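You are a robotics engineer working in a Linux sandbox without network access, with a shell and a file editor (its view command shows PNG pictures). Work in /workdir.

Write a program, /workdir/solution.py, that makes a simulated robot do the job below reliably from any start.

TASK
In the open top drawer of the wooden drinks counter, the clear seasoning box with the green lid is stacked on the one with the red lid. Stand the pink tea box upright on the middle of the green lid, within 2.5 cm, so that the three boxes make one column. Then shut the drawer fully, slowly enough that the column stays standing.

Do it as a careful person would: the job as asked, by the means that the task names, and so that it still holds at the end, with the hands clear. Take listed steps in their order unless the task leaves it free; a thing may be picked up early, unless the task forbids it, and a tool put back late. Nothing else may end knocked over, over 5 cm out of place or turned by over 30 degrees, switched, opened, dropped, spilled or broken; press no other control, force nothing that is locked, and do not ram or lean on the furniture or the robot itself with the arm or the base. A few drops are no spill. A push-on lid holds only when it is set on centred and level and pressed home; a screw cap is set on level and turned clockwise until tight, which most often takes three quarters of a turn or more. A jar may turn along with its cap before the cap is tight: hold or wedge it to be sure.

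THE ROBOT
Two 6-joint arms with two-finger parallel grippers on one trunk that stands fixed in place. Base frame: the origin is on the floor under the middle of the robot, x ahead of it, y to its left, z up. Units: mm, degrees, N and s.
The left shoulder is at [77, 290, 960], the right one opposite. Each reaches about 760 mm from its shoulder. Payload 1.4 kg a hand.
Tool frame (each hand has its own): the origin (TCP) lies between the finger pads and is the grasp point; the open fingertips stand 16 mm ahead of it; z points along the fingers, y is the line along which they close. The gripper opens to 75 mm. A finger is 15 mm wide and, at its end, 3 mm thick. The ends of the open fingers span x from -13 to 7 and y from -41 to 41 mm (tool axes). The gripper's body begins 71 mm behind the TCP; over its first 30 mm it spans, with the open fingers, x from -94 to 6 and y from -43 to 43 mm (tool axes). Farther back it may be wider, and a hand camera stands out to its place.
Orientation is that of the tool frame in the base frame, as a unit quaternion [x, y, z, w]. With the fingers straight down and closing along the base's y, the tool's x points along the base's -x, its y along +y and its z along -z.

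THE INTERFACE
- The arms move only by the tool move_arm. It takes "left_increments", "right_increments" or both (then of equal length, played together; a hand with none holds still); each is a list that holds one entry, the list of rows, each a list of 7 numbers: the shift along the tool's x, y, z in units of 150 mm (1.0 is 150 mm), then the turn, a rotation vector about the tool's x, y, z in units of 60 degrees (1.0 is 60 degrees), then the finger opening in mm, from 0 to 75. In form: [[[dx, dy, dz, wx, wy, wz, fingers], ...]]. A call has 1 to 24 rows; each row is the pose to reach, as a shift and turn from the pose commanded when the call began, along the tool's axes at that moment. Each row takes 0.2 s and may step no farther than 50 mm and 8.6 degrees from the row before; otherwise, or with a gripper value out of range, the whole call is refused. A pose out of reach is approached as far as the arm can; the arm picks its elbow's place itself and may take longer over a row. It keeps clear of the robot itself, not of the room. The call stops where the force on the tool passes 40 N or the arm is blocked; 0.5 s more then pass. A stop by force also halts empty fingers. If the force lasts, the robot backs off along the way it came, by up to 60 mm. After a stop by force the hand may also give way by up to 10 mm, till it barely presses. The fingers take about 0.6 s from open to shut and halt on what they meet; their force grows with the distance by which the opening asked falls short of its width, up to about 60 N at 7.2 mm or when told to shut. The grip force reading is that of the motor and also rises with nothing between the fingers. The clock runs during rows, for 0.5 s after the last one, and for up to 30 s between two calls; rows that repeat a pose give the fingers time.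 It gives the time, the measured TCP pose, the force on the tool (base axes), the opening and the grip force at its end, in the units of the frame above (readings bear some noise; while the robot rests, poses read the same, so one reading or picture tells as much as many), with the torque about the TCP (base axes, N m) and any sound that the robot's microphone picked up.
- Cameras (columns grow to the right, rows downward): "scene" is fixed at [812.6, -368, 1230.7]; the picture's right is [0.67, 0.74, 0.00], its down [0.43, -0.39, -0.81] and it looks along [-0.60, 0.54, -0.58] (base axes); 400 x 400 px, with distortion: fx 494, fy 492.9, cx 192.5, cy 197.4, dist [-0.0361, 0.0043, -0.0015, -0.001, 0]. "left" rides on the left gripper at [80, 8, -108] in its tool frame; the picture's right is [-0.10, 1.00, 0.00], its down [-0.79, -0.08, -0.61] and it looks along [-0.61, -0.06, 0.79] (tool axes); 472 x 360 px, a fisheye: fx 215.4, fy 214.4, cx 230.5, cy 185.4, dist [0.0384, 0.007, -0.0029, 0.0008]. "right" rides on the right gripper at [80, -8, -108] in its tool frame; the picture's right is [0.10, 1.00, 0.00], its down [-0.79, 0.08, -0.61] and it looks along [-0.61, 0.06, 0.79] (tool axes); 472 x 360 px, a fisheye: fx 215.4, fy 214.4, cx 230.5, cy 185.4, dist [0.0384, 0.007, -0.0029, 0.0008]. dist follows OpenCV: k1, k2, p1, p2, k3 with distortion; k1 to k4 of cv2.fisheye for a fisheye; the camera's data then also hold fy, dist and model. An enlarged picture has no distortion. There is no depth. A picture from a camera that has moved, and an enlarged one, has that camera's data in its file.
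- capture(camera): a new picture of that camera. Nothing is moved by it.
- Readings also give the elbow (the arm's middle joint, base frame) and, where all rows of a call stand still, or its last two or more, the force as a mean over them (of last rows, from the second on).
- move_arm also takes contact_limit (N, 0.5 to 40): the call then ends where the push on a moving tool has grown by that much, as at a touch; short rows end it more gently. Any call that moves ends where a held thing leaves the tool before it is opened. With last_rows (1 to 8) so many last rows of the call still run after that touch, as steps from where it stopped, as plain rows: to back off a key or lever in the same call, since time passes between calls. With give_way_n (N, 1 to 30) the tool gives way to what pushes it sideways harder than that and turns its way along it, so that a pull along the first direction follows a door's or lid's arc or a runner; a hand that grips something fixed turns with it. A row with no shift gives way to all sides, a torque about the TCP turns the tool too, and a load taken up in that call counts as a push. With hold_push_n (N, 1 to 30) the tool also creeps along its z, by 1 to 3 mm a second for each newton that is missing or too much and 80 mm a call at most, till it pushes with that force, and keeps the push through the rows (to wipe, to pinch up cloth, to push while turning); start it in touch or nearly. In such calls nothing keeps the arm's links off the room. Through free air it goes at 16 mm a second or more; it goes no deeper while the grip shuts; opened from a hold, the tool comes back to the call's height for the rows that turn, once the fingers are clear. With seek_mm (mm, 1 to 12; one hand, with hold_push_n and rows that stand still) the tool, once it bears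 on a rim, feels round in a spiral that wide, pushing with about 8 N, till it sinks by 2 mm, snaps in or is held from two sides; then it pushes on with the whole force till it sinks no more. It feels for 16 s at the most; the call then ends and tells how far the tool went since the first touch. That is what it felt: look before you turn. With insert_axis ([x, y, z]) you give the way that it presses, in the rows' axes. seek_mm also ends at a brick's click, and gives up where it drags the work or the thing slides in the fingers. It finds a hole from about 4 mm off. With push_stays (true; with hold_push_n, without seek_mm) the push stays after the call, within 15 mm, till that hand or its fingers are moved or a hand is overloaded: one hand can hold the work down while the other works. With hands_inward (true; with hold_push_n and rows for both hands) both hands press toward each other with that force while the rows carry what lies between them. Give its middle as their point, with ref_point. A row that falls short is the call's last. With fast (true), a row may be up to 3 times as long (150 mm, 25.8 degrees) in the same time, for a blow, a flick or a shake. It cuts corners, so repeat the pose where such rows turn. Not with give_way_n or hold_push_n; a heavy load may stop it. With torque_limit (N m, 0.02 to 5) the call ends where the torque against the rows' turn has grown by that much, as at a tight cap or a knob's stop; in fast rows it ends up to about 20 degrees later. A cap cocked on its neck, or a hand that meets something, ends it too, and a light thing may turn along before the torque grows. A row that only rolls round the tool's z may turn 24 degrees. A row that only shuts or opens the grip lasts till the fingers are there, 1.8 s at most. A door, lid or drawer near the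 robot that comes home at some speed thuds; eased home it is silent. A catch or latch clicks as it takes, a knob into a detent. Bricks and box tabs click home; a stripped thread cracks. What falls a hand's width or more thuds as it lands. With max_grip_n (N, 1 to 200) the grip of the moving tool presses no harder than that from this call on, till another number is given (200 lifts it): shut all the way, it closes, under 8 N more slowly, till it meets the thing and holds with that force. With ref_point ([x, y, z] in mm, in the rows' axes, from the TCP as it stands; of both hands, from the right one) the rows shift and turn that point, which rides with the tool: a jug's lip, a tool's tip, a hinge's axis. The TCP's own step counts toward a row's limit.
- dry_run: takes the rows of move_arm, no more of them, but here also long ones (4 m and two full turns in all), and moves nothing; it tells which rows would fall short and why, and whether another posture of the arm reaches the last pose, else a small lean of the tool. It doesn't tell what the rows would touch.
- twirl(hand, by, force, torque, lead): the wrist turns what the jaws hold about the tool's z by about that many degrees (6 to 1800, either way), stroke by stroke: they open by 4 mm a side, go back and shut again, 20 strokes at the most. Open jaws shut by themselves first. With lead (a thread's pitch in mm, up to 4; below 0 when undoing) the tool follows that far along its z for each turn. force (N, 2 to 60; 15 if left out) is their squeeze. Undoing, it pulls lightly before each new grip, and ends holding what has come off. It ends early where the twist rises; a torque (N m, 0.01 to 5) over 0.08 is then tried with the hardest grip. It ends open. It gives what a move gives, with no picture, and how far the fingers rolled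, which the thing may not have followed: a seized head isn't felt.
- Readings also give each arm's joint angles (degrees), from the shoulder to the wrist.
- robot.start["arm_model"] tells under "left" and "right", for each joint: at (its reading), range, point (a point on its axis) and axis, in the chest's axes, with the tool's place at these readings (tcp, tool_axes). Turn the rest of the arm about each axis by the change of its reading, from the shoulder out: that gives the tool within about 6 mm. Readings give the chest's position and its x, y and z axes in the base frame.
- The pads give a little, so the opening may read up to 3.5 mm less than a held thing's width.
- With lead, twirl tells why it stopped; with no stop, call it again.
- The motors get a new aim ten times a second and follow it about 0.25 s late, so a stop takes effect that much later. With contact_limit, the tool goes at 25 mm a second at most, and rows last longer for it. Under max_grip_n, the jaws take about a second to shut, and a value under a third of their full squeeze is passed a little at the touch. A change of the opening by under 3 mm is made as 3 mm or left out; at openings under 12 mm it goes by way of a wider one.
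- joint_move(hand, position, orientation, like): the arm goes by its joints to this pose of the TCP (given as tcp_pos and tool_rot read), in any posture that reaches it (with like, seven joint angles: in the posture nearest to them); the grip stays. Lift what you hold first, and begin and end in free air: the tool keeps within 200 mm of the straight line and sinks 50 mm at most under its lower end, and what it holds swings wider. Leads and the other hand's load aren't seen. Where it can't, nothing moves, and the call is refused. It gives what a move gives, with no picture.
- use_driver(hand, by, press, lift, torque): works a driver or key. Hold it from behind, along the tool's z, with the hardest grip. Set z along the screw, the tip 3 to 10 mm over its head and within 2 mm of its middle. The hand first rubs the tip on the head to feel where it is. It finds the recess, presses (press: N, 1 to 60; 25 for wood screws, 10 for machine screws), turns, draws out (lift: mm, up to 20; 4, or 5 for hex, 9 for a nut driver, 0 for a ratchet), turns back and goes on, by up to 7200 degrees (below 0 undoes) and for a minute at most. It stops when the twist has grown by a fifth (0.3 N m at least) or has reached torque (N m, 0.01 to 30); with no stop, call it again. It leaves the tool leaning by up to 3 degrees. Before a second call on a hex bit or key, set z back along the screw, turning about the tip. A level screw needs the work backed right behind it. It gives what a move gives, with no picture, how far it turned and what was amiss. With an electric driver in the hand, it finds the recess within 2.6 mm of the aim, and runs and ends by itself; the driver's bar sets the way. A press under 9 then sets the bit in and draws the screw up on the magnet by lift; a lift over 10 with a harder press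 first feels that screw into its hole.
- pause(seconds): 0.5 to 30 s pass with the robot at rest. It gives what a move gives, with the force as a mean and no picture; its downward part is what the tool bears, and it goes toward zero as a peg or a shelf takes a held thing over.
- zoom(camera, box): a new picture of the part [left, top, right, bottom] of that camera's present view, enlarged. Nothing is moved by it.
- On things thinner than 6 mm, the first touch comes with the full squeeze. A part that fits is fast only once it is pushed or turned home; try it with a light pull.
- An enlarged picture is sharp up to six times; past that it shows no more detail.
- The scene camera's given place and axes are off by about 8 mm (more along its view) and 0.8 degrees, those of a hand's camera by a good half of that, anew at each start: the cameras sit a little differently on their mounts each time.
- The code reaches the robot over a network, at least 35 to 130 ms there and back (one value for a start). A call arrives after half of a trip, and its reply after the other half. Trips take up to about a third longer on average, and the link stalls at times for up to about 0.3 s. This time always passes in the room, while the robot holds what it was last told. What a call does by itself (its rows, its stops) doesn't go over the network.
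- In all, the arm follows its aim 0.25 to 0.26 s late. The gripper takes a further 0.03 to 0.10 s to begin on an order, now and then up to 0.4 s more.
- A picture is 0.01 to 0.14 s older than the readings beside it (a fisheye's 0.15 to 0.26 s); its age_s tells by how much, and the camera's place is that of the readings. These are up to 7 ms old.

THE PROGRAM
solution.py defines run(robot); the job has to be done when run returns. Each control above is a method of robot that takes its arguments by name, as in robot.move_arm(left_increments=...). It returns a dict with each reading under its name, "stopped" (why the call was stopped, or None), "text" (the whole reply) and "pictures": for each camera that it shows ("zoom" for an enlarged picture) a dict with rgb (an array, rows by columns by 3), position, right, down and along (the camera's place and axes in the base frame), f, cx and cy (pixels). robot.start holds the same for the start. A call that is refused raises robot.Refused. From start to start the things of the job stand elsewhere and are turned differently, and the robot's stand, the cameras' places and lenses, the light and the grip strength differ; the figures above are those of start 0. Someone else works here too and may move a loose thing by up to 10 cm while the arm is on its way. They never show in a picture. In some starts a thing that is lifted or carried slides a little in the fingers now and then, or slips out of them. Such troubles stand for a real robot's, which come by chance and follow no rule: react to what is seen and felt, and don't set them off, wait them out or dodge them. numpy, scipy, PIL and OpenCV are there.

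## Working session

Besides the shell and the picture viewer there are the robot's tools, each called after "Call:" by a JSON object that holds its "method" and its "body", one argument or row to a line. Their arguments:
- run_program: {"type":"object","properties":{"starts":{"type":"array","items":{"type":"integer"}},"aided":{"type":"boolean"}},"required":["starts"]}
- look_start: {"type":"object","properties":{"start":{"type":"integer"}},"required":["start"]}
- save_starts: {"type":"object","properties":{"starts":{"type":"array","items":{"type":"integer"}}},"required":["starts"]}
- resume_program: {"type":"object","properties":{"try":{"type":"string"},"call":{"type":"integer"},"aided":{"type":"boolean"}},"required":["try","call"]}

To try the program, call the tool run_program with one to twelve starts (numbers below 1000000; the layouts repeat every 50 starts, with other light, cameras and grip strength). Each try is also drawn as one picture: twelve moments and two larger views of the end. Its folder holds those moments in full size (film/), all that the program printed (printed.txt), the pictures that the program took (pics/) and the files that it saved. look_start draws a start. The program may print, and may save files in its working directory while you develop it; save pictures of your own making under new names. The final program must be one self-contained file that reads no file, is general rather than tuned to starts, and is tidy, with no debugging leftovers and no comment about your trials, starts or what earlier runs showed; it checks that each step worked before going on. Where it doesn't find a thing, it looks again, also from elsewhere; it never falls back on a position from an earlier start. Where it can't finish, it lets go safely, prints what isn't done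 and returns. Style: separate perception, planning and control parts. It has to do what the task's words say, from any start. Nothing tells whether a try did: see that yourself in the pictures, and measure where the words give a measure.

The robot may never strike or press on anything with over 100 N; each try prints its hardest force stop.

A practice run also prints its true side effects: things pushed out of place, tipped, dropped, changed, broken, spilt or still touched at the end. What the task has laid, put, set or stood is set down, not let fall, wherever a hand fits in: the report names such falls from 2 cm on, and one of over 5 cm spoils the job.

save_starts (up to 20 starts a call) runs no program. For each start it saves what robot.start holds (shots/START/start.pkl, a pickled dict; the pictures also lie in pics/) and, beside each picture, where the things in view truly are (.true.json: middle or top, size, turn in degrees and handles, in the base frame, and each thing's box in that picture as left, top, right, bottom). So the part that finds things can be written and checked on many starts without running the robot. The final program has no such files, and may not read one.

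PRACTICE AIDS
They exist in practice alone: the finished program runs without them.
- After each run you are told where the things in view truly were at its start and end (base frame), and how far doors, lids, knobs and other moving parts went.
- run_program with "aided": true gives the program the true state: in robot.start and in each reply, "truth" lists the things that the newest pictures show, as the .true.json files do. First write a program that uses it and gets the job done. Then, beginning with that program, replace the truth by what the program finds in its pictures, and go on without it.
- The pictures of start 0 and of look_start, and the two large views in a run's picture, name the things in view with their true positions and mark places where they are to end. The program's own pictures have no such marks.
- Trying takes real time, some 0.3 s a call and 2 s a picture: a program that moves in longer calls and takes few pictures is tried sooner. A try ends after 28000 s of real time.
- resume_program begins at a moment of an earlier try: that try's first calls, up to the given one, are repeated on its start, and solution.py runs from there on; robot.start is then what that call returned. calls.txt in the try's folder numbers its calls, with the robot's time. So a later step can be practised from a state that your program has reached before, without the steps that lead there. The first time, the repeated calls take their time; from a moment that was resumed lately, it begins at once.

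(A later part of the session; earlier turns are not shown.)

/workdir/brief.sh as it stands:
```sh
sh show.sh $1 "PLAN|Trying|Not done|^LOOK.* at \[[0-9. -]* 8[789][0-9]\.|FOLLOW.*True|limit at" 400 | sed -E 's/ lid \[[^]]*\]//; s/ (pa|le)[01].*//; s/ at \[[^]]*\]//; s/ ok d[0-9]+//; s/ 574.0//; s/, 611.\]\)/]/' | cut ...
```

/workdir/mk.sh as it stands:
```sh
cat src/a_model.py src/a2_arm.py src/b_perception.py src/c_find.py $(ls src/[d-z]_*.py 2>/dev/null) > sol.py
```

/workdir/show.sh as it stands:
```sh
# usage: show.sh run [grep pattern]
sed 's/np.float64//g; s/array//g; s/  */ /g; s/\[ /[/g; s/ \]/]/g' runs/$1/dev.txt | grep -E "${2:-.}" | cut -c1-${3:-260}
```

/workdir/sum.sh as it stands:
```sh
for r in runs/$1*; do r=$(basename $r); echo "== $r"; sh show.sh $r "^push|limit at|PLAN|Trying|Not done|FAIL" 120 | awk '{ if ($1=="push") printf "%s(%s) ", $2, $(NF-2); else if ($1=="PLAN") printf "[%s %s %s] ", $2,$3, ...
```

```bash
cd /workdir; sh sum.sh 035; for s in 42 92 142; do echo == $s; sh brief.sh 035_start$s 150; done
```

```text
== 035_start142
left m-2.7 ] left m-3.1 ] left m-1.4 ] left m-0.8 ] right m-0.7 ] right m-0.6 ] right m-0.2 pick] F#97 plan_push ('right', ] 11.4(-8.7) 49.5(-10.9) 89.2(-9.4) 130.1(-10.) 172.1(-10.5) 212.7(-10.3) 254.8(-12.3) 261.6(-12.7) 263.4(-12.1) 264.9(-12.4) 266.2(-12.9) 267.6(-12.3) 270.7(-12.4) 272.3(-13.3) 273.6(-12.) 275.2(-14.1) 277.5(-12.2) 278.1(-12.4) 280.4(-13.4) 281.9(-12.7) 283.0(-12.5) 284.3(-13.4) 286.4(-12.7) 287.9(-13.9) 289.7(-12.6) 291.2(-12.7) 292.7(-14.1) 294.4(-13.4) 295.8(-11.8) 297.4(-14.2) 299.2(-18.7) 300.7(-11.7) 301.8(-13.4) 304.0(-13.6) 305.2(-13.9) 306.5(-15.3) 306.8(-22.1) 307.1(-28.7) 
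== 035_start42
left m-1.6 ] left m-1.9 ] left m-1.1 ] left m-1.5 ] left m-1.0 ] right m-0.6 pick] right m-1.9 ] right m-0.8 ] right m-0.5 pick] F#123 plan_push ('right', ] 12.2(-7.4) 52.9(-9.) 92.4(-9.) 132.8(-9.5) 174.5(-9.7) 215.9(-8.3) 256.3(-10.5) 262.4(-10.6) 264.9(-11.5) 266.5(-10.8) 268.2(-10.8) 270.1(-11.) 272.0(-11.2) 272.2(-10.7) 273.4(-11.2) 276.0(-12.) 277.5(-11.1) 278.7(-11.8) 281.7(-10.8) 283.1(-11.3) 284.5(-11.4) 286.8(-11.8) 287.5(-11.5) 288.6(-12.) 291.9(-11.2) 292.6(-11.2) 293.9(-11.9) 296.5(-12.2) 297.5(-11.8) 299.7(-11.3) 301.4(-12.7) 302.9(-12.) 305.0(-12.1) 306.2(-11.8) 307.2(-12.6) 308.7(-9.5) 309.0(-24.) 
== 035_start87
left m-0.8 ] left m-1.1 ] left m-0.5 ] right m-0.1 pick] right m0.4 ] right m0.7 pick] F#73 plan_push ('right', ] 15.3(-1.8) 45.4(-9.1) 85.1(-10.6) 125.3(-10.9) 162.6(-11.2) 204.4(-12.2) 246.9(-12.5) 262.7(-14.9) 263.7(-12.9) 265.1(-13.7) 265.6(-14.6) 267.1(-13.8) 269.6(-13.7) 271.3(-12.8) 273.0(-13.) 275.6(-13.4) 276.6(-13.7) 278.8(-13.7) 280.9(-13.8) 281.6(-14.) 283.1(-13.7) 284.1(-13.3) 287.6(-13.7) 288.5(-13.4) 289.7(-15.) 292.1(-12.1) 294.1(-14.4) 295.2(-14.4) 297.6(-14.4) 300.3(-13.9) 301.4(-13.3) 302.0(-14.) 304.9(-14.5) 305.3(-14.) 307.0(-12.2) 309.7(-14.7) 311.6(-14.5) 312.6(-15.) 315.3(-14.3) 316.6(-13.9) 318.0(-16.7) 318.2(-18.7) 318.4(-21.3) 318.3(-19.5) 
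== 035_start91
right m-1.3 ] Trying again: the tea box has been moved.
left m-1.8 ] left m-1.8 ] left m-0.8 ] left m-0.3 ] right m-0.4 pick] right m-0.4 pick] F#88 plan_push ('right', ] 4.5(-11.1) 41.3(-12.3) 80.6(-12.2) 120.7(-12.5) 161.7(-13.4) 205.2(-13.9) 249.8(-13.4) 263.6(-16.3) 263.7(-14.7) 265.9(-14.4) 267.6(-14.8) 269.0(-14.) 271.0(-15.7) 272.7(-16.5) 274.4(-14.9) 276.6(-16.2) 277.3(-15.2) 279.2(-14.8) 280.4(-15.5) 283.1(-15.2) 284.2(-16.4) 286.1(-15.4) 288.4(-16.) 289.6(-15.7) 291.3(-15.9) 293.1(-15.8) 295.0(-16.4) 296.0(-17.3) 296.3(-27.1) 
== 035_start92
left m-1.6 ] left m-1.8 ] left m-1.3 ] left m-1.6 ] right m-1.6 ] right m-1.9 ] left m-1.1 ] left m-1.1 ] right m-0.3 pick] right m-0.2 pick] F#117 Trying again: stopped in row 7 (right hand): the held thing left the tool; the commanded pose is now the measu
right m-0.1 pick] F#135 plan_push ('right', ] 5.4(-10.9) 44.2(-12.1) 84.2(-12.7) 126.0(-12.6) 167.3(-14.9) 209.0(-14.) 252.0(-15.3) 262.5(-15.9) 263.9(-15.) 264.9(-16.7) 266.3(-15.2) 268.0(-15.7) 270.0(-14.6) 271.7(-15.6) 273.3(-15.9) 275.0(-15.5) 277.1(-16.1) 278.7(-14.7) 280.8(-15.2) 282.3(-14.8) 284.0(-15.6) 285.7(-16.1) 286.9(-17.) 288.8(-16.4) 290.5(-16.5) 291.8(-14.5) 294.1(-16.1) 295.9(-15.7) 296.6(-16.5) 298.5(-16.5) 300.0(-16.4) 301.8(-15.8) 304.3(-17.5) 305.0(-16.8) 306.8(-21.9) 307.0(-27.5) 
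== 42
PLAN left m-1.6 z [3.4 0. -9.4] x [-0. 10. 0.] p [32.6 21.5 66.4] shift [58. -15.5 0.] 22.3s
LOOK #5 err [-6.3 0.6 -3.5 0.6 1.3 1.3] op300 tea [89.1 118.3 -0.] TRUE (([92.1, 119.5], 0, 0)
PLAN left m-1.9 z [3.4 0. -9.4] x [-0. 10. 0.] p [32.6 21.5 66.4] shift [58. -15.5 0.] 16.6s
LOOK #19 err [-8.3 -1. -5.3 0.6 1.3 0.7] op299 tea [108.3 63.1 1.6] TRUE (([110.5, 62.9], 2, 0)
PLAN left m-1.1 z [-1.5 -4. -9.] x [-5.6 7.9 -2.6] p [-26.7 -39.6 67.6] shift [60. 0. 0.] 11.4s
FOLLOW gone [21.5 6.7 -4.8] 0.94 0.71 True
LOOK #34 err [-6.7 0.8 -4.2 1.2 0.7 1.1] op304 tea [123.3 63. 2.2] TRUE (([121.8, 62.9], 2, 0)
PLAN left m-1.5 z [-1.8 -1.5 -9.7] x [-9.5 2.8 1.4] p [-7.2 18.4 46.9] shift [15. 0. 0.] 4.3s
LOOK #52 err [-7.1 1. -7.8 0.9 1.2 1.1] op302 tea [136.2 61.1 3.7] TRUE (([137.4, 61.5], 4, 0)
PLAN left m-1.0 z [-1.8 -1.5 -9.7] x [-9.5 2.8 1.4] p [-20.2 18.4 46.9] shift [15. 0. 0.] 6.1s
LOOK #68 err [-6.7 1. -4. 0.8 1.1 1.] op300 tea [152.5 60.4 5.] TRUE (([153.6, 60.8], 5, 0)
PLAN right m-0.6 z [5. 0. -8.7] x [-8.7 0. -5.] p [24. 0. 11.5] shift None 1.1s
LOOK #71 err [-6.9 -1.3 -1.4 -0. -1.8 -0.5] op302 tea [155. 60.6 5.7] TRUE (([153.6, 60.8], 5, 0)
PLAN right m-1.9 z [1.9 -1.4 -9.7] x [-0.3 -9.9 1.4] p [-40. -26.2 46.9] shift [21.7 12.5 0.] 3.6s
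LOOK #91 err [-8.5 1.2 -1.9 -0.1 -1.7 -0.1] op301 tea [180. 74.1 7.6] TRUE (([178.4, 74.2], 7, 0)
PLAN right m-0.8 z [3.4 -1.4 -9.3] x [-0.5 -9.9 1.3] p [-54. -26.2 40.5] shift [14.5 3.9 0.] 4.8s
LOOK #110 err [-9. 0.1 -1.2 -0.2 -1.7 0.1] op301 tea [197.5 80.3 9.6] TRUE (([196.8, 79.9], 8, 0)
PLAN right m-0.5 z [5. 0. -8.7] x [-8.7 0. -5.] p [-24. 0. 11.5] shift None 1.0s
LOOK #139 err [-7.1 -0.6 -1.2 0. -1.8 -0.3] op302 tea [135.2 -76.3 0.6] 714.5 TRUE (([131.7, -75.7, 755.]), 0, 0)
PLAN plan_push ('right', [(([8.7, 0. , -5.]), ([-13.9, 0. , 753.])), (([9.5, -2.5, -1.7]), ([286.4, 4.1, 747.8]))])
== 92
PLAN left m-1.6 z [3.4 0. -9.4] x [-0. 10. 0.] p [32.6 21.5 66.4] shift [58. -15.5 0.] 14.2s
LOOK #5 err [-1.3 5.9 -3.1 0.5 1.3 1.2] op300 tea [89.9 120. -1.] TRUE (([92.1, 119.5], 0, 0)
PLAN left m-1.8 z [3.4 0. -9.4] x [-0. 10. 0.] p [32.6 21.5 66.4] shift [58. -15.5 0.] 14.3s
LOOK #31 err [-1.6 6.1 -4.4 0.6 1.3 1.1] op300 tea [125.8 117.3 -5.8] TRUE (([119.7, 117.4], -5, 0)
PLAN left m-1.3 z [1.4 -3.4 -9.3] x [-9.9 -0.5 -1.3] p [30.7 -53.8 67.2] shift [25. 0. 0.] 13.6s
LOOK #47 err [-2. 5.5 -3.5 0.5 1.3 1.2] op300 tea [144.3 113. -3.] TRUE (([145.8, 113.8], -2, 0)
PLAN left m-1.6 z [4.4 0.6 -9.] x [-8.6 3.1 -4.] p [28.5 -17.2 47.5] shift [7.5 -13. 0.] 5.0s
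LOOK #63 err [-1.5 6.3 -4. 0.5 1.4 1.2] op299 tea [149.9 103.3 -9.] TRUE (([151.5, 102.5], -8, 0)
PLAN right m-1.6 z [5.3 2.9 -8.] x [-8.5 1.8 -5.] p [36.5 -19.6 40.9] shift [7.5 -13. 0.] 4.9s
LOOK #66 err [-1.9 2.2 -1.4 0.1 -2. 0.2] op301 tea [152.8 104.3 -8.6] TRUE (([151.5, 102.5], -8, 0)
PLAN right m-1.9 z [5.5 4.2 -7.2] x [-8. 0.1 -6.] p [31.8 -19.3 40.4] shift [10.6 -10.6 0.] 2.4s
LOOK #84 err [-2.7 1.4 -1.2 0. -1.9 0.4] op302 tea [166. 91.3 -12.6] TRUE (([164.9, 90.5], -12, 0)
PLAN left m-1.1 z [4.4 0.6 -9.] x [-8.6 3.1 -4.] p [2.5 -17.2 47.5] shift [14. -7.3 0.] 5.4s
LOOK #87 err [-1.7 5.7 -3.4 0.6 1.2 1.2] op301 tea [164.2 90.6 -12.8] TRUE (([164.9, 90.5], -12, 0)
PLAN left m-1.1 z [4.4 0.6 -9.] x [-8.6 3.1 -4.] p [2.5 -17.2 47.5] shift [15.8 -6.6 0.] 2.6s
LOOK #103 err [-1.7 6. -4.3 1.1 0.9 1.1] op303 tea [185.6 82.1 -15.1] TRUE (([184.7, 82. ], -15, 0)
PLAN right m-0.3 z [5. 0. -8.7] x [-8.7 0. -5.] p [-8. 0. 11.5] shift None 1.1s
LOOK #106 err [-1.5 1.4 1. 0. -2.1 0.3] op302 tea [186. 82.8 -15.2] TRUE (([184.7, 82. ], -15, 0)
PLAN right m-0.2 z [5. 0. -8.7] x [-8.7 0. -5.] p [-8. 0. 11.5] shift None 1.0s
Trying again: stopped in row 7 (right hand): the held thing left the tool; the commanded pose is now the measured one.
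LOOK #122 err [-3.8 3.6 -0.9 -0.1 -1.9 0.7] op301 tea [184.5 89.4 -8.9] TRUE (([184. , 88.4], -9, 0)
PLAN right m-0.1 z [5. 0. -8.7] x [-8.7 0. -5.] p [-8. 0. 11.5] shift None 1.1s
LOOK #149 err [-2.6 1.3 -0.4 -0. -1.9 0.5] op301 tea [134.4 -77.3 0.7] 714.5 TRUE (([131. , -76.4, 755.]), 0, 0)
PLAN plan_push ('right', [(([8.7, 0. , -5.]), ([-13.9, 45. , 753.])), (([9.5, -2.5, -1.7]), ([285.8, 49.1, 747.8]))])
== 142
PLAN left m-2.7 z [3.4 0. -9.4] x [-0. 10. 0.] p [32.6 21.5 66.4] shift [58. -15.5 0.] 22.9s
LOOK #5 err [7.7 11.4 -4.4 0.1 1.3 1.] op300 tea [91.2 118.7 1.] TRUE (([92.1, 119.5], 0, 0)
PLAN left m-3.1 z [3.4 0. -9.4] x [-0. 10. 0.] p [32.6 21.5 66.4] shift [58. -15.5 0.] 14.4s
LOOK #29 err [6.5 10.4 -5. 0.6 1.2 1.] op298 tea [138.3 111.7 -6.6] TRUE (([138.8, 111. ], -6, 0)
PLAN left m-1.4 z [1.4 -3.4 -9.3] x [-9.9 -0.5 -1.3] p [17.7 -53.8 67.2] shift [24.1 -6.5 0.] 11.6s
LOOK #45 err [6. 10. -4.6 0.2 1.3 0.9] op298 tea [160.7 102.6 -3.8] TRUE (([162.8, 102.5], -4, 0)
PLAN left m-0.8 z [1.4 -3.4 -9.3] x [-9.9 -0.5 -1.3] p [-8.3 -53.8 67.2] shift [25. 0. 0.] 11.6s
LOOK #64 err [7. 9.3 -3.6 0.3 0.9 1.] op298 tea [186.2 101.5 -1.1] TRUE (([188.3, 101.1], -2, 0)
PLAN right m-0.7 z [6.9 0.9 -7.2] x [-6.8 4.1 -6.] p [10.6 -16.8 40.4] shift [8.8 -17.5 0.] 6.3s
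LOOK #67 err [5. 4.9 0.3 0.1 -1.9 -0.3] op301 tea [188.6 103.3 -1.5] TRUE (([188.3, 101.1], -2, 0)
PLAN right m-0.6 z [6.9 0.9 -7.2] x [-6.8 4.1 -6.] p [10.6 -16.8 40.4] shift [12.5 -21.7 0.] 2.0s
LOOK #86 err [3.5 7.7 -0.9 0.1 -1.8 0.2] op301 tea [204.6 77.8 -11.] TRUE (([203.8, 77.1], -11, 0)
PLAN right m-0.2 z [5.4 0. -8.4] x [-8.4 0. -5.4] p [-24. 0. 11.5] shift None 1.1s
LOOK #111 err [5.2 5.7 0.2 0.1 -1.9 -0.1] op301 tea [135.6 -77.7 0.3] 714.5 TRUE (([133.1, -77.1, 755.]), 0, 0)
PLAN plan_push ('right', [(([8.7, 0. , -5.]), ([-13.9, 45. , 753.])), (([9.5, -2.5, -1.7]), ([286.1, 49.1, 747.8]))])
```

View /workdir/runs/035_start92/film.png

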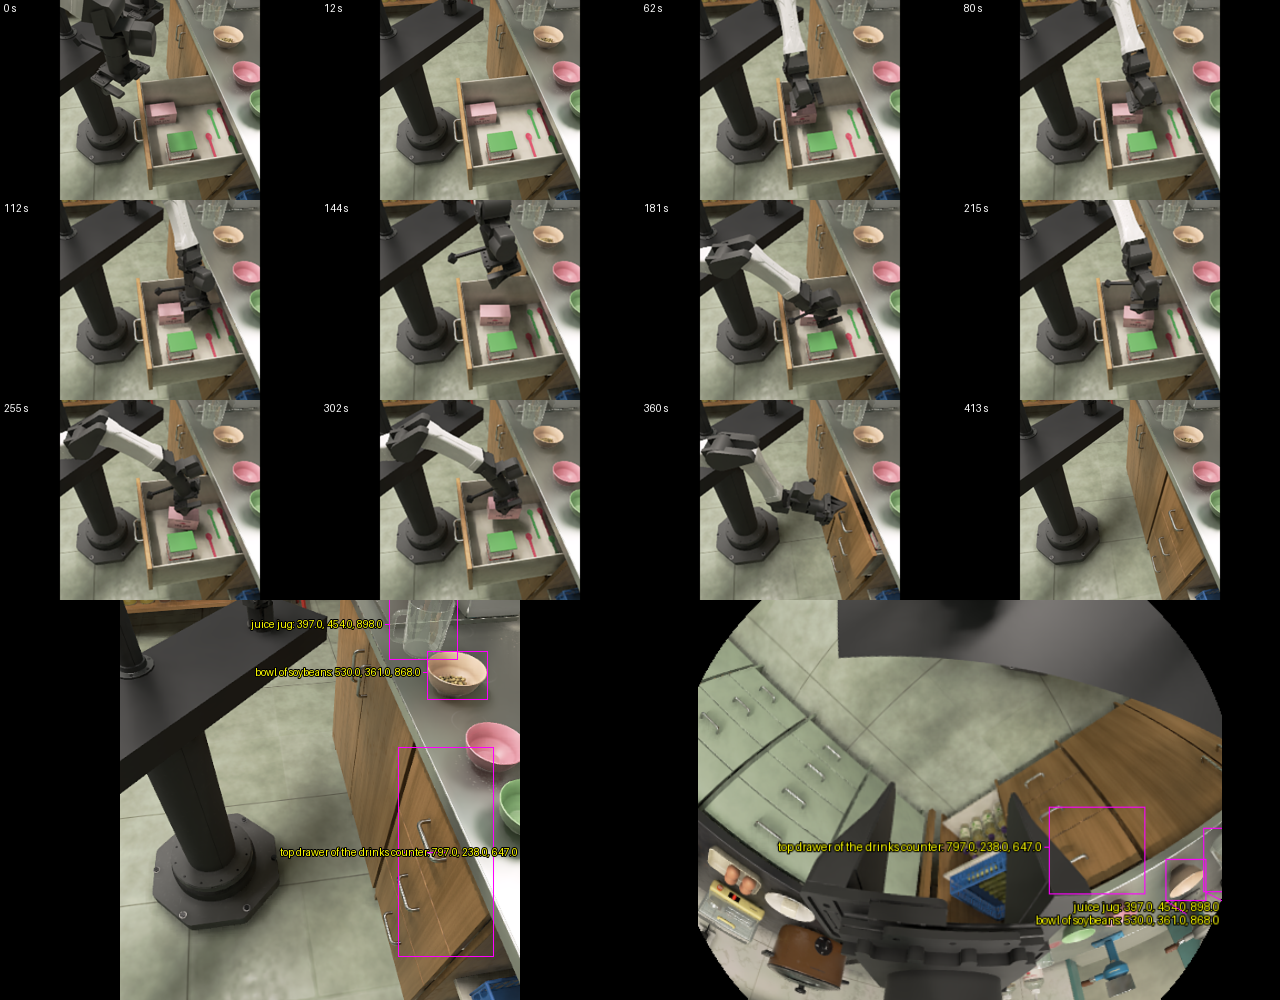

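Call:
{"method": "run_program", "body": {
  "starts": [102,107,112,121,125,130,140,133],
  "aided": true
}}

```text
start 102: the program ran to its end; ended at 280 s after 140 calls; force stops 0; side effects: none; picture: runs/036_start102/film.png
truly, at the start (base frame, mm): lotus tea box middle [358.0, 62.0, 611.0], turned -135.0 degrees; lid of the sugar box middle [526.0, -68.0, 714.0], turned to -0.0 degrees (shut 0.0, open 110.0); top drawer of the drinks counter middle [514.0, 26.0, 647.0], slid to 300.0 (shut 0.0, open 391.0); bowl of soybeans middle [460.0, 361.0, 868.0], turned 135.0 degrees; sugar box middle [523.0, -71.0, 678.0], turned 135.0 degrees; lid of the salt box middle [526.0, -68.0, 642.0], turned to -0.0 degrees (shut 0.0, open 110.0); juice jug middle [326.0, 454.0, 898.0], turned -135.0 degrees; salt box middle [523.0, -71.0, 606.0], turned 135.0 degrees; dessert bowl middle [660.0, 307.0, 866.0], turned 135.0 degrees
truly, at the end (base frame, mm): lotus tea box middle [742.0, 146.0, 755.0], turned -135.0 degrees; lid of the sugar box middle [739.0, 145.0, 714.0], turned to -0.0 degrees (shut 0.0, open 110.0); top drawer of the drinks counter middle [726.0, 238.0, 647.0], slid to -0.0 (shut 0.0, open 391.0); juice jug middle [326.0, 454.0, 898.0], turned -135.0 degrees; bowl of soybeans middle [460.0, 361.0, 868.0], turned 135.0 degrees; dessert bowl middle [660.0, 307.0, 866.0], turned 135.0 degrees
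truly, parts that move: lid of the sugar box turns from 0 (shut) to 110 (open) degrees: -0 at the start, -0 to -0 on the way, -0 at the end; top drawer of the drinks counter slides from 0 (shut) to 391 (open) mm: 300 at the start, -0 to 300 on the way, -0 at the end; lid of the salt box turns from 0 (shut) to 110 (open) degrees: -0 at the start, -0 to -0 on the way, -0 at the end; second door of the drinks counter turns from 0 (shut) to 110 (open) degrees: 0 at the start, 0 to 0 on the way, 0 at the end; second drawer of the drinks counter slides from 0 (shut) to 391 (open) mm: 0 at the start, 0 to 0 on the way, 0 at the end; motor switch of the cane press turns from -12 (shut) to 12 (open) degrees: -12 at the start, -12 to -12 on the way, -12 at the end; front roller of the cane press turns from 0 (shut) to 360 (open) degrees: -0 at the start, -0 to -0 on the way, -0 at the end

start 107: the program ran to its end; ended at 187 s after 85 calls; force stops 0; side effects: none; picture: runs/036_start107/film.png
truly, at the start (base frame, mm): lotus tea box middle [392.0, 192.0, 611.0], turned -135.0 degrees; lid of the sugar box middle [491.0, 39.0, 714.0], turned to -0.0 degrees (shut 0.0, open 110.0); top drawer of the drinks counter middle [479.0, 132.0, 647.0], slid to 300.0 (shut 0.0, open 391.0); bowl of soybeans middle [424.0, 467.0, 868.0], turned 135.0 degrees; juice jug middle [291.0, 560.0, 898.0], turned -135.0 degrees; sugar box middle [488.0, 35.0, 678.0], turned 135.0 degrees; lid of the salt box middle [491.0, 39.0, 642.0], turned to -0.0 degrees (shut 0.0, open 110.0); dessert spoon middle [537.0, 269.0, 575.0], turned 135.0 degrees; salt box middle [488.0, 35.0, 606.0], turned 135.0 degrees; dessert spoon middle [570.0, 307.0, 575.0], turned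 135.0 degrees; dessert bowl middle [681.0, 469.0, 866.0], turned 135.0 degrees
truly, at the end (base frame, mm): lotus tea box middle [703.0, 251.0, 755.0], turned -135.0 degrees; lid of the sugar box middle [703.0, 250.0, 714.0], turned to -0.0 degrees (shut 0.0, open 110.0); top drawer of the drinks counter middle [691.0, 344.0, 647.0], slid to -0.0 (shut 0.0, open 391.0); bowl of soybeans middle [424.0, 467.0, 868.0], turned 135.0 degrees; juice jug middle [291.0, 560.0, 898.0], turned -135.0 degrees
truly, parts that move: lid of the sugar box turns from 0 (shut) to 110 (open) degrees: -0 at the start, -0 to -0 on the way, -0 at the end; top drawer of the drinks counter slides from 0 (shut) to 391 (open) mm: 300 at the start, -0 to 300 on the way, -0 at the end; lid of the salt box turns from 0 (shut) to 110 (open) degrees: -0 at the start, -0 to -0 on the way, -0 at the end; second door of the drinks counter turns from 0 (shut) to 110 (open) degrees: 0 at the start, 0 to 0 on the way, 0 at the end; second drawer of the drinks counter slides from 0 (shut) to 391 (open) mm: 0 at the start, 0 to 0 on the way, 0 at the end

start 112: the program ran to its end; ended at 149 s after 68 calls; force stops 0; side effects: none; picture: runs/036_start112/film.png
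truly, at the start (base frame, mm): lotus tea box middle [421.0, 103.0, 611.0], turned -135.0 degrees; lid of the sugar box middle [491.0, -32.0, 714.0], turned to -0.0 degrees (shut 0.0, open 110.0); top drawer of the drinks counter middle [479.0, 62.0, 647.0], slid to 300.0 (shut 0.0, open 391.0); bowl of soybeans middle [424.0, 396.0, 868.0], turned 135.0 degrees; dessert bowl middle [605.0, 322.0, 866.0], turned 135.0 degrees; juice jug middle [291.0, 489.0, 898.0], turned -135.0 degrees; sugar box middle [488.0, -35.0, 678.0], turned 135.0 degrees; lid of the salt box middle [491.0, -32.0, 642.0], turned to -0.0 degrees (shut 0.0, open 110.0); dessert bowl middle [700.0, 226.0, 866.0], turned 135.0 degrees; salt box middle [488.0, -35.0, 606.0], turned 135.0 degrees; dessert spoon middle [537.0, 199.0, 575.0], turned 135.0 degrees; dessert spoon middle [570.0, 236.0, 575.0], turned 135.0 degrees; dessert spoon middle [591.0, 81.0, 575.0], turned 135.0 degrees; dessert spoon middle [607.0, 269.0, 575.0], turned 135.0 degrees
truly, at the end (base frame, mm): lotus tea box middle [705.0, 179.0, 755.0], turned -134.0 degrees; lid of the sugar box middle [704.0, 180.0, 714.0], turned to -0.0 degrees (shut 0.0, open 110.0); top drawer of the drinks counter middle [691.0, 274.0, 647.0], slid to -0.0 (shut 0.0, open 391.0); juice jug middle [291.0, 489.0, 898.0], turned -135.0 degrees; bowl of soybeans middle [424.0, 396.0, 868.0], turned 135.0 degrees; dessert bowl middle [605.0, 322.0, 866.0], turned 135.0 degrees
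truly, parts that move: lid of the sugar box turns from 0 (shut) to 110 (open) degrees: -0 at the start, -0 to -0 on the way, -0 at the end; top drawer of the drinks counter slides from 0 (shut) to 391 (open) mm: 300 at the start, -0 to 300 on the way, -0 at the end; lid of the salt box turns from 0 (shut) to 110 (open) degrees: -0 at the start, -0 to -0 on the way, -0 at the end; second drawer of the drinks counter slides from 0 (shut) to 391 (open) mm: 0 at the start, 0 to 0 on the way, 0 at the end; second door of the drinks counter turns from 0 (shut) to 110 (open) degrees: 0 at the start, 0 to 0 on the way, 0 at the end; motor switch of the cane press turns from -12 (shut) to 12 (open) degrees: -12 at the start, -12 to -12 on the way, -12 at the end

start 121: the program ran to its end; ended at 255 s after 129 calls; force stops 0; side effects: none; picture: runs/036_start121/film.png
truly, at the start (base frame, mm): lotus tea box middle [421.0, -13.0, 611.0], turned -135.0 degrees; lid of the sugar box middle [526.0, -68.0, 714.0], turned to -0.0 degrees (shut 0.0, open 110.0); top drawer of the drinks counter middle [514.0, 26.0, 647.0], slid to 300.0 (shut 0.0, open 391.0); bowl of soybeans middle [460.0, 361.0, 868.0], turned 135.0 degrees; juice jug middle [326.0, 454.0, 898.0], turned -135.0 degrees; sugar box middle [523.0, -71.0, 678.0], turned 135.0 degrees; lid of the salt box middle [526.0, -68.0, 642.0], turned to -0.0 degrees (shut 0.0, open 110.0); salt box middle [523.0, -71.0, 606.0], turned 135.0 degrees; dessert spoon middle [572.0, 163.0, 575.0], turned 135.0 degrees
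truly, at the end (base frame, mm): lotus tea box middle [744.0, 147.0, 755.0], turned -135.0 degrees; lid of the sugar box middle [739.0, 145.0, 714.0], turned to -0.0 degrees (shut 0.0, open 110.0); top drawer of the drinks counter middle [726.0, 238.0, 647.0], slid to -0.0 (shut 0.0, open 391.0); juice jug middle [326.0, 454.0, 898.0], turned -135.0 degrees; bowl of soybeans middle [460.0, 361.0, 868.0], turned 135.0 degrees
truly, parts that move: lid of the sugar box turns from 0 (shut) to 110 (open) degrees: -0 at the start, -0 to -0 on the way, -0 at the end; top drawer of the drinks counter slides from 0 (shut) to 391 (open) mm: 300 at the start, -0 to 300 on the way, -0 at the end; lid of the salt box turns from 0 (shut) to 110 (open) degrees: -0 at the start, -0 to -0 on the way, -0 at the end; second door of the drinks counter turns from 0 (shut) to 110 (open) degrees: 0 at the start, 0 to 0 on the way, 0 at the end; second drawer of the drinks counter slides from 0 (shut) to 391 (open) mm: 0 at the start, 0 to 0 on the way, 0 at the end; motor switch of the cane press turns from -12 (shut) to 12 (open) degrees: -12 at the start, -12 to -12 on the way, -12 at the end; front roller of the cane press turns from 0 (shut) to 360 (open) degrees: -0 at the start, -0 to -0 on the way, -0 at the end

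start 125: the program ran to its end; ended at 195 s after 90 calls; force stops 0; side effects: none; picture: runs/036_start125/film.png
truly, at the start (base frame, mm): lotus tea box middle [525.0, 123.0, 611.0], turned -180.0 degrees; lid of the sugar box middle [475.0, -70.0, 714.0], turned to -0.0 degrees (shut 0.0, open 110.0); top drawer of the drinks counter middle [532.0, 5.0, 647.0], slid to 300.0 (shut 0.0, open 391.0); sugar box middle [470.0, -70.0, 678.0], turned 90.0 degrees; lid of the salt box middle [475.0, -70.0, 642.0], turned to -0.0 degrees (shut 0.0, open 110.0); bowl of soybeans middle [730.0, 280.0, 868.0], turned 90.0 degrees; dessert bowl middle [720.0, 61.0, 866.0], turned 90.0 degrees; salt box middle [470.0, -70.0, 606.0], turned 90.0 degrees; takeaway cup middle [720.0, -200.0, 890.0], turned 90.0 degrees; dessert bowl middle [720.0, -74.0, 866.0], turned 90.0 degrees; juice jug middle [701.0, 440.0, 898.0], turned -180.0 degrees
truly, at the end (base frame, mm): lotus tea box middle [776.0, -71.0, 755.0], turned 180.0 degrees; lid of the sugar box middle [775.0, -70.0, 714.0], turned to -0.0 degrees (shut 0.0, open 110.0); top drawer of the drinks counter middle [832.0, 5.0, 647.0], slid to -0.0 (shut 0.0, open 391.0); block of tofu middle [130.0, -700.0, 840.0]
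truly, parts that move: lid of the sugar box turns from 0 (shut) to 110 (open) degrees: -0 at the start, -0 to -0 on the way, -0 at the end; top drawer of the drinks counter slides from 0 (shut) to 391 (open) mm: 300 at the start, -0 to 300 on the way, -0 at the end; lid of the salt box turns from 0 (shut) to 110 (open) degrees: -0 at the start, -0 to -0 on the way, -0 at the end; second door of the drinks counter turns from 0 (shut) to 110 (open) degrees: 0 at the start, 0 to 0 on the way, 0 at the end; second drawer of the drinks counter slides from 0 (shut) to 391 (open) mm: 0 at the start, 0 to 0 on the way, 0 at the end

start 130: the program ran to its end; ended at 253 s after 131 calls; force stops 0; side effects: none; picture: runs/036_start130/film.png
truly, at the start (base frame, mm): lotus tea box middle [424.0, 165.0, 611.0], turned -135.0 degrees; lid of the sugar box middle [491.0, 39.0, 714.0], turned to -0.0 degrees (shut 0.0, open 110.0); top drawer of the drinks counter middle [479.0, 132.0, 647.0], slid to 300.0 (shut 0.0, open 391.0); dessert bowl middle [500.0, 288.0, 866.0], turned 135.0 degrees; bowl of soybeans middle [424.0, 467.0, 868.0], turned 135.0 degrees; sugar box middle [488.0, 35.0, 678.0], turned 135.0 degrees; juice jug middle [291.0, 560.0, 898.0], turned -135.0 degrees; dessert bowl middle [595.0, 192.0, 866.0], turned 135.0 degrees; lid of the salt box middle [491.0, 39.0, 642.0], turned to -0.0 degrees (shut 0.0, open 110.0); salt box middle [488.0, 35.0, 606.0], turned 135.0 degrees; dessert spoon middle [537.0, 269.0, 575.0], turned 135.0 degrees
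truly, at the end (base frame, mm): lotus tea box middle [707.0, 246.0, 755.0], turned -120.0 degrees; lid of the sugar box middle [703.0, 251.0, 714.0], turned to -0.0 degrees (shut 0.0, open 110.0); top drawer of the drinks counter middle [691.0, 344.0, 647.0], slid to -0.0 (shut 0.0, open 391.0); bowl of soybeans middle [424.0, 467.0, 868.0], turned 135.0 degrees; juice jug middle [291.0, 560.0, 898.0], turned -135.0 degrees; dessert bowl middle [500.0, 288.0, 866.0], turned 135.0 degrees; dessert bowl middle [595.0, 192.0, 866.0], turned 135.0 degrees
truly, parts that move: lid of the sugar box turns from 0 (shut) to 110 (open) degrees: -0 at the start, -0 to -0 on the way, -0 at the end; top drawer of the drinks counter slides from 0 (shut) to 391 (open) mm: 300 at the start, -0 to 300 on the way, -0 at the end; lid of the salt box turns from 0 (shut) to 110 (open) degrees: -0 at the start, -0 to -0 on the way, -0 at the end; second drawer of the drinks counter slides from 0 (shut) to 391 (open) mm: 0 at the start, 0 to 0 on the way, 0 at the end; second door of the drinks counter turns from 0 (shut) to 110 (open) degrees: 0 at the start, 0 to 0 on the way, 0 at the end; motor switch of the cane press turns from -12 (shut) to 12 (open) degrees: -12 at the start, -12 to -12 on the way, -12 at the end
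Trying again: the tea box has been moved.

start 140: the program ran to its end; ended at 244 s after 126 calls; force stops 0; side effects: none; picture: runs/036_start140/film.png
truly, at the start (base frame, mm): lotus tea box middle [370.0, 76.0, 611.0], turned -135.0 degrees; lid of the sugar box middle [526.0, -68.0, 714.0], turned to -0.0 degrees (shut 0.0, open 110.0); top drawer of the drinks counter middle [514.0, 26.0, 647.0], slid to 300.0 (shut 0.0, open 391.0); bowl of soybeans middle [460.0, 361.0, 868.0], turned 135.0 degrees; juice jug middle [326.0, 454.0, 898.0], turned -135.0 degrees; sugar box middle [523.0, -71.0, 678.0], turned 135.0 degrees; dessert bowl middle [699.0, 345.0, 866.0], turned 135.0 degrees; lid of the salt box middle [526.0, -68.0, 642.0], turned to -0.0 degrees (shut 0.0, open 110.0); dessert spoon middle [572.0, 163.0, 575.0], turned 135.0 degrees; dessert spoon middle [605.0, 201.0, 575.0], turned 135.0 degrees; salt box middle [523.0, -71.0, 606.0], turned 135.0 degrees; dessert spoon middle [627.0, 45.0, 575.0], turned 135.0 degrees; dessert bowl middle [794.0, 250.0, 866.0], turned 135.0 degrees
truly, at the end (base frame, mm): lotus tea box middle [739.0, 144.0, 755.0], turned -134.0 degrees; lid of the sugar box middle [739.0, 144.0, 714.0], turned to -0.0 degrees (shut 0.0, open 110.0); top drawer of the drinks counter middle [726.0, 238.0, 647.0], slid to -0.0 (shut 0.0, open 391.0); juice jug middle [326.0, 454.0, 898.0], turned -135.0 degrees; bowl of soybeans middle [460.0, 361.0, 868.0], turned 135.0 degrees
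truly, parts that move: lid of the sugar box turns from 0 (shut) to 110 (open) degrees: -0 at the start, -0 to -0 on the way, -0 at the end; top drawer of the drinks counter slides from 0 (shut) to 391 (open) mm: 300 at the start, -0 to 300 on the way, -0 at the end; lid of the salt box turns from 0 (shut) to 110 (open) degrees: -0 at the start, -0 to -0 on the way, -0 at the end; motor switch of the cane press turns from -12 (shut) to 12 (open) degrees: -12 at the start, -12 to -12 on the way, -12 at the end; second door of the drinks counter turns from 0 (shut) to 110 (open) degrees: 0 at the start, 0 to 0 on the way, 0 at the end; second drawer of the drinks counter slides from 0 (shut) to 391 (open) mm: 0 at the start, 0 to 0 on the way, 0 at the end; front roller of the cane press turns from 0 (shut) to 360 (open) degrees: -0 at the start, -0 to -0 on the way, -0 at the end

start 133: the program ran to its end; ended at 187 s after 94 calls; force stops 0; side effects: none; picture: runs/036_start133/film.png
truly, at the start (base frame, mm): lotus tea box middle [484.0, 78.0, 611.0], turned -135.0 degrees; lid of the sugar box middle [597.0, -68.0, 714.0], turned to -0.0 degrees (shut 0.0, open 110.0); top drawer of the drinks counter middle [585.0, 26.0, 647.0], slid to 300.0 (shut 0.0, open 391.0); bowl of soybeans middle [530.0, 361.0, 868.0], turned 135.0 degrees; sugar box middle [594.0, -71.0, 678.0], turned 135.0 degrees; juice jug middle [397.0, 454.0, 898.0], turned -135.0 degrees; lid of the salt box middle [597.0, -68.0, 642.0], turned to -0.0 degrees (shut 0.0, open 110.0); dessert bowl middle [682.0, 194.0, 866.0], turned 135.0 degrees; salt box middle [594.0, -71.0, 606.0], turned 135.0 degrees
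truly, at the end (base frame, mm): lotus tea box middle [810.0, 143.0, 755.0], turned -142.0 degrees; lid of the sugar box middle [810.0, 145.0, 714.0], turned to -0.0 degrees (shut 0.0, open 110.0); top drawer of the drinks counter middle [797.0, 238.0, 647.0], slid to -0.0 (shut 0.0, open 391.0); juice jug middle [397.0, 454.0, 898.0], turned -135.0 degrees; bowl of soybeans middle [530.0, 361.0, 868.0], turned 135.0 degrees
truly, parts that move: lid of the sugar box turns from 0 (shut) to 110 (open) degrees: -0 at the start, -0 to -0 on the way, -0 at the end; top drawer of the drinks counter slides from 0 (shut) to 391 (open) mm: 300 at the start, -0 to 300 on the way, -0 at the end; lid of the salt box turns from 0 (shut) to 110 (open) degrees: -0 at the start, -0 to -0 on the way, -0 at the end; motor switch of the cane press turns from -12 (shut) to 12 (open) degrees: -12 at the start, -12 to -12 on the way, -12 at the end; front roller of the cane press turns from 0 (shut) to 360 (open) degrees: -0 at the start, -0 to -0 on the way, -0 at the end; second drawer of the drinks counter slides from 0 (shut) to 391 (open) mm: 0 at the start, 0 to 0 on the way, 0 at the end
```

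```bash
cd /workdir; sh sum.sh 036 | awk '{ if ($1=="==" || $1=="Trying") print; else { n=split($0,a,"plan_push"); m=split(a[2],b," "); printf "%s || ", a[1]; for(i=m-5;i<=m;i++) if(i>0) printf "%s ", b[i]; print "" } }'; sh mk.sh; awk 'length>120' sol.py; python -m pyflakes sol.py 2>&1 | head; grep -nE "print\(|open\(|import |sleep|truth" sol.py; wc -l sol.py
```

```text
== 036_start102
left m-1.4 ] left m-1.8 ] left m-0.9 ] left m-0.1 ] left m0.3 ] right m0.7 pick] right m0.9 pick] F#89  || 292.9(-12.) 295.2(-10.9) 295.6(-14.) 295.7(-16.1) 295.7(-17.8) 295.8(-16.6) 
== 036_start107
left m1.2 ] left m1.5 ] left m0.9 pick] F#34  || 286.6(-10.6) 288.6(-10.2) 289.9(-11.3) 290.2(-15.4) 290.2(-15.4) 290.3(-19.6) 
== 036_start112
right m0.9 pick] right m0.9 pick] F#16  || 295.4(-14.4) 296.6(-14.) 296.9(-14.4) 298.0(-20.6) 298.1(-18.6) 298.2(-22.5) 
== 036_start121
left m-0.6 ] left m-0.5 ] left m-0.1 ] left m0.8 ] right m0.2 pick] right m0.4 pick] F#68  || 313.4(-6.6) 315.2(-11.3) 315.5(-15.3) 316.2(-17.3) 316.2(-17.3) 316.7(-19.5) 
== 036_start125
right m0.9 ] right m0.8 ] left m0.6 pick] left m0.8 pick] F#41  || 295.7(-8.9) 297.0(-9.2) 298.5(-10.9) 298.6(-13.7) 298.8(-15.9) 298.9(-16.1) 
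== 036_start130
left m0.7 pick] left m0.9 pick] Trying again: the tea box has been moved. || 
left m-0.9 ] left m-0.3 ] left m-0.3 ] left m0.1 pick]  || 300.8(-12.9) 303.2(-12.9) 304.6(-12.6) 305.3(-19.3) 305.3(-19.7) 305.7(-27.1) 
== 036_start133
right m-0.5 ] right m-0.9 ] right m-0.1 pick] F#36  || 296.8(-12.9) 297.8(-13.8) 299.5(-15.) 302.5(-14.6) 302.9(-19.7) 303.1(-23.4) 
== 036_start140
right m-1.0 ] right m-1.0 ] right m0.5 ] right m0.9 ] right m0.1 pick] F#71  || 298.3(-13.) 299.3(-13.) 301.3(-12.8) 302.1(-16.7) 302.2(-18.) 302.4(-19.3) 
python3.13: No module named pyflakes
10:import copy
11:import itertools
12:from dataclasses import dataclass, field, replace
14:import cv2
15:import numpy as np
16:from scipy.spatial.transform import Rotation
1625:                print(f"Trying again: {setback}.")
1699:                print(f"Trying again: {setback}.")
1719:        print(f"Not done: {', '.join(steps)} ({trouble}).")
1723:        print(f"The hand could not be drawn back all the way: {trouble}.")
1723 sol.py
```

```bash
cd /workdir; python - <<'E'
import ast,re,collections
s=open('sol.py').read();t=ast.parse(s)
words=collections.Counter(re.findall(r'[A-Za-z_]\w*',s))
names=set()
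for n in ast.walk(t):
    if isinstance(n,(ast.FunctionDef,ast.ClassDef)):names.add(n.name)
    if isinstance(n,ast.Name) and isinstance(n.ctx,ast.Store):names.add(n.id)
    if isinstance(n,ast.arg):names.add(n.arg)
    if isinstance(n,ast.Attribute) and isinstance(n.ctx,ast.Store):names.add(n.attr)
print([n for n in names if words[n]<2])
E
cp sol.py final_v3.py; cp sol.py solution.py; python -c "import solution"; ls runs | sed 's/.*start//' | sort -nu | tr '\n' ' '
```

```text
[]
0 1 2 3 4 5 6 7 8 9 10 11 12 13 14 15 16 17 18 19 20 21 22 23 24 25 26 27 28 29 30 31 32 33 34 35 36 37 38 39 40 41 42 43 44 51 53 55 59 63 65 69 72 73 76 80 87 90 91 92 102 107 112 121 125 130 133 140 142 
```

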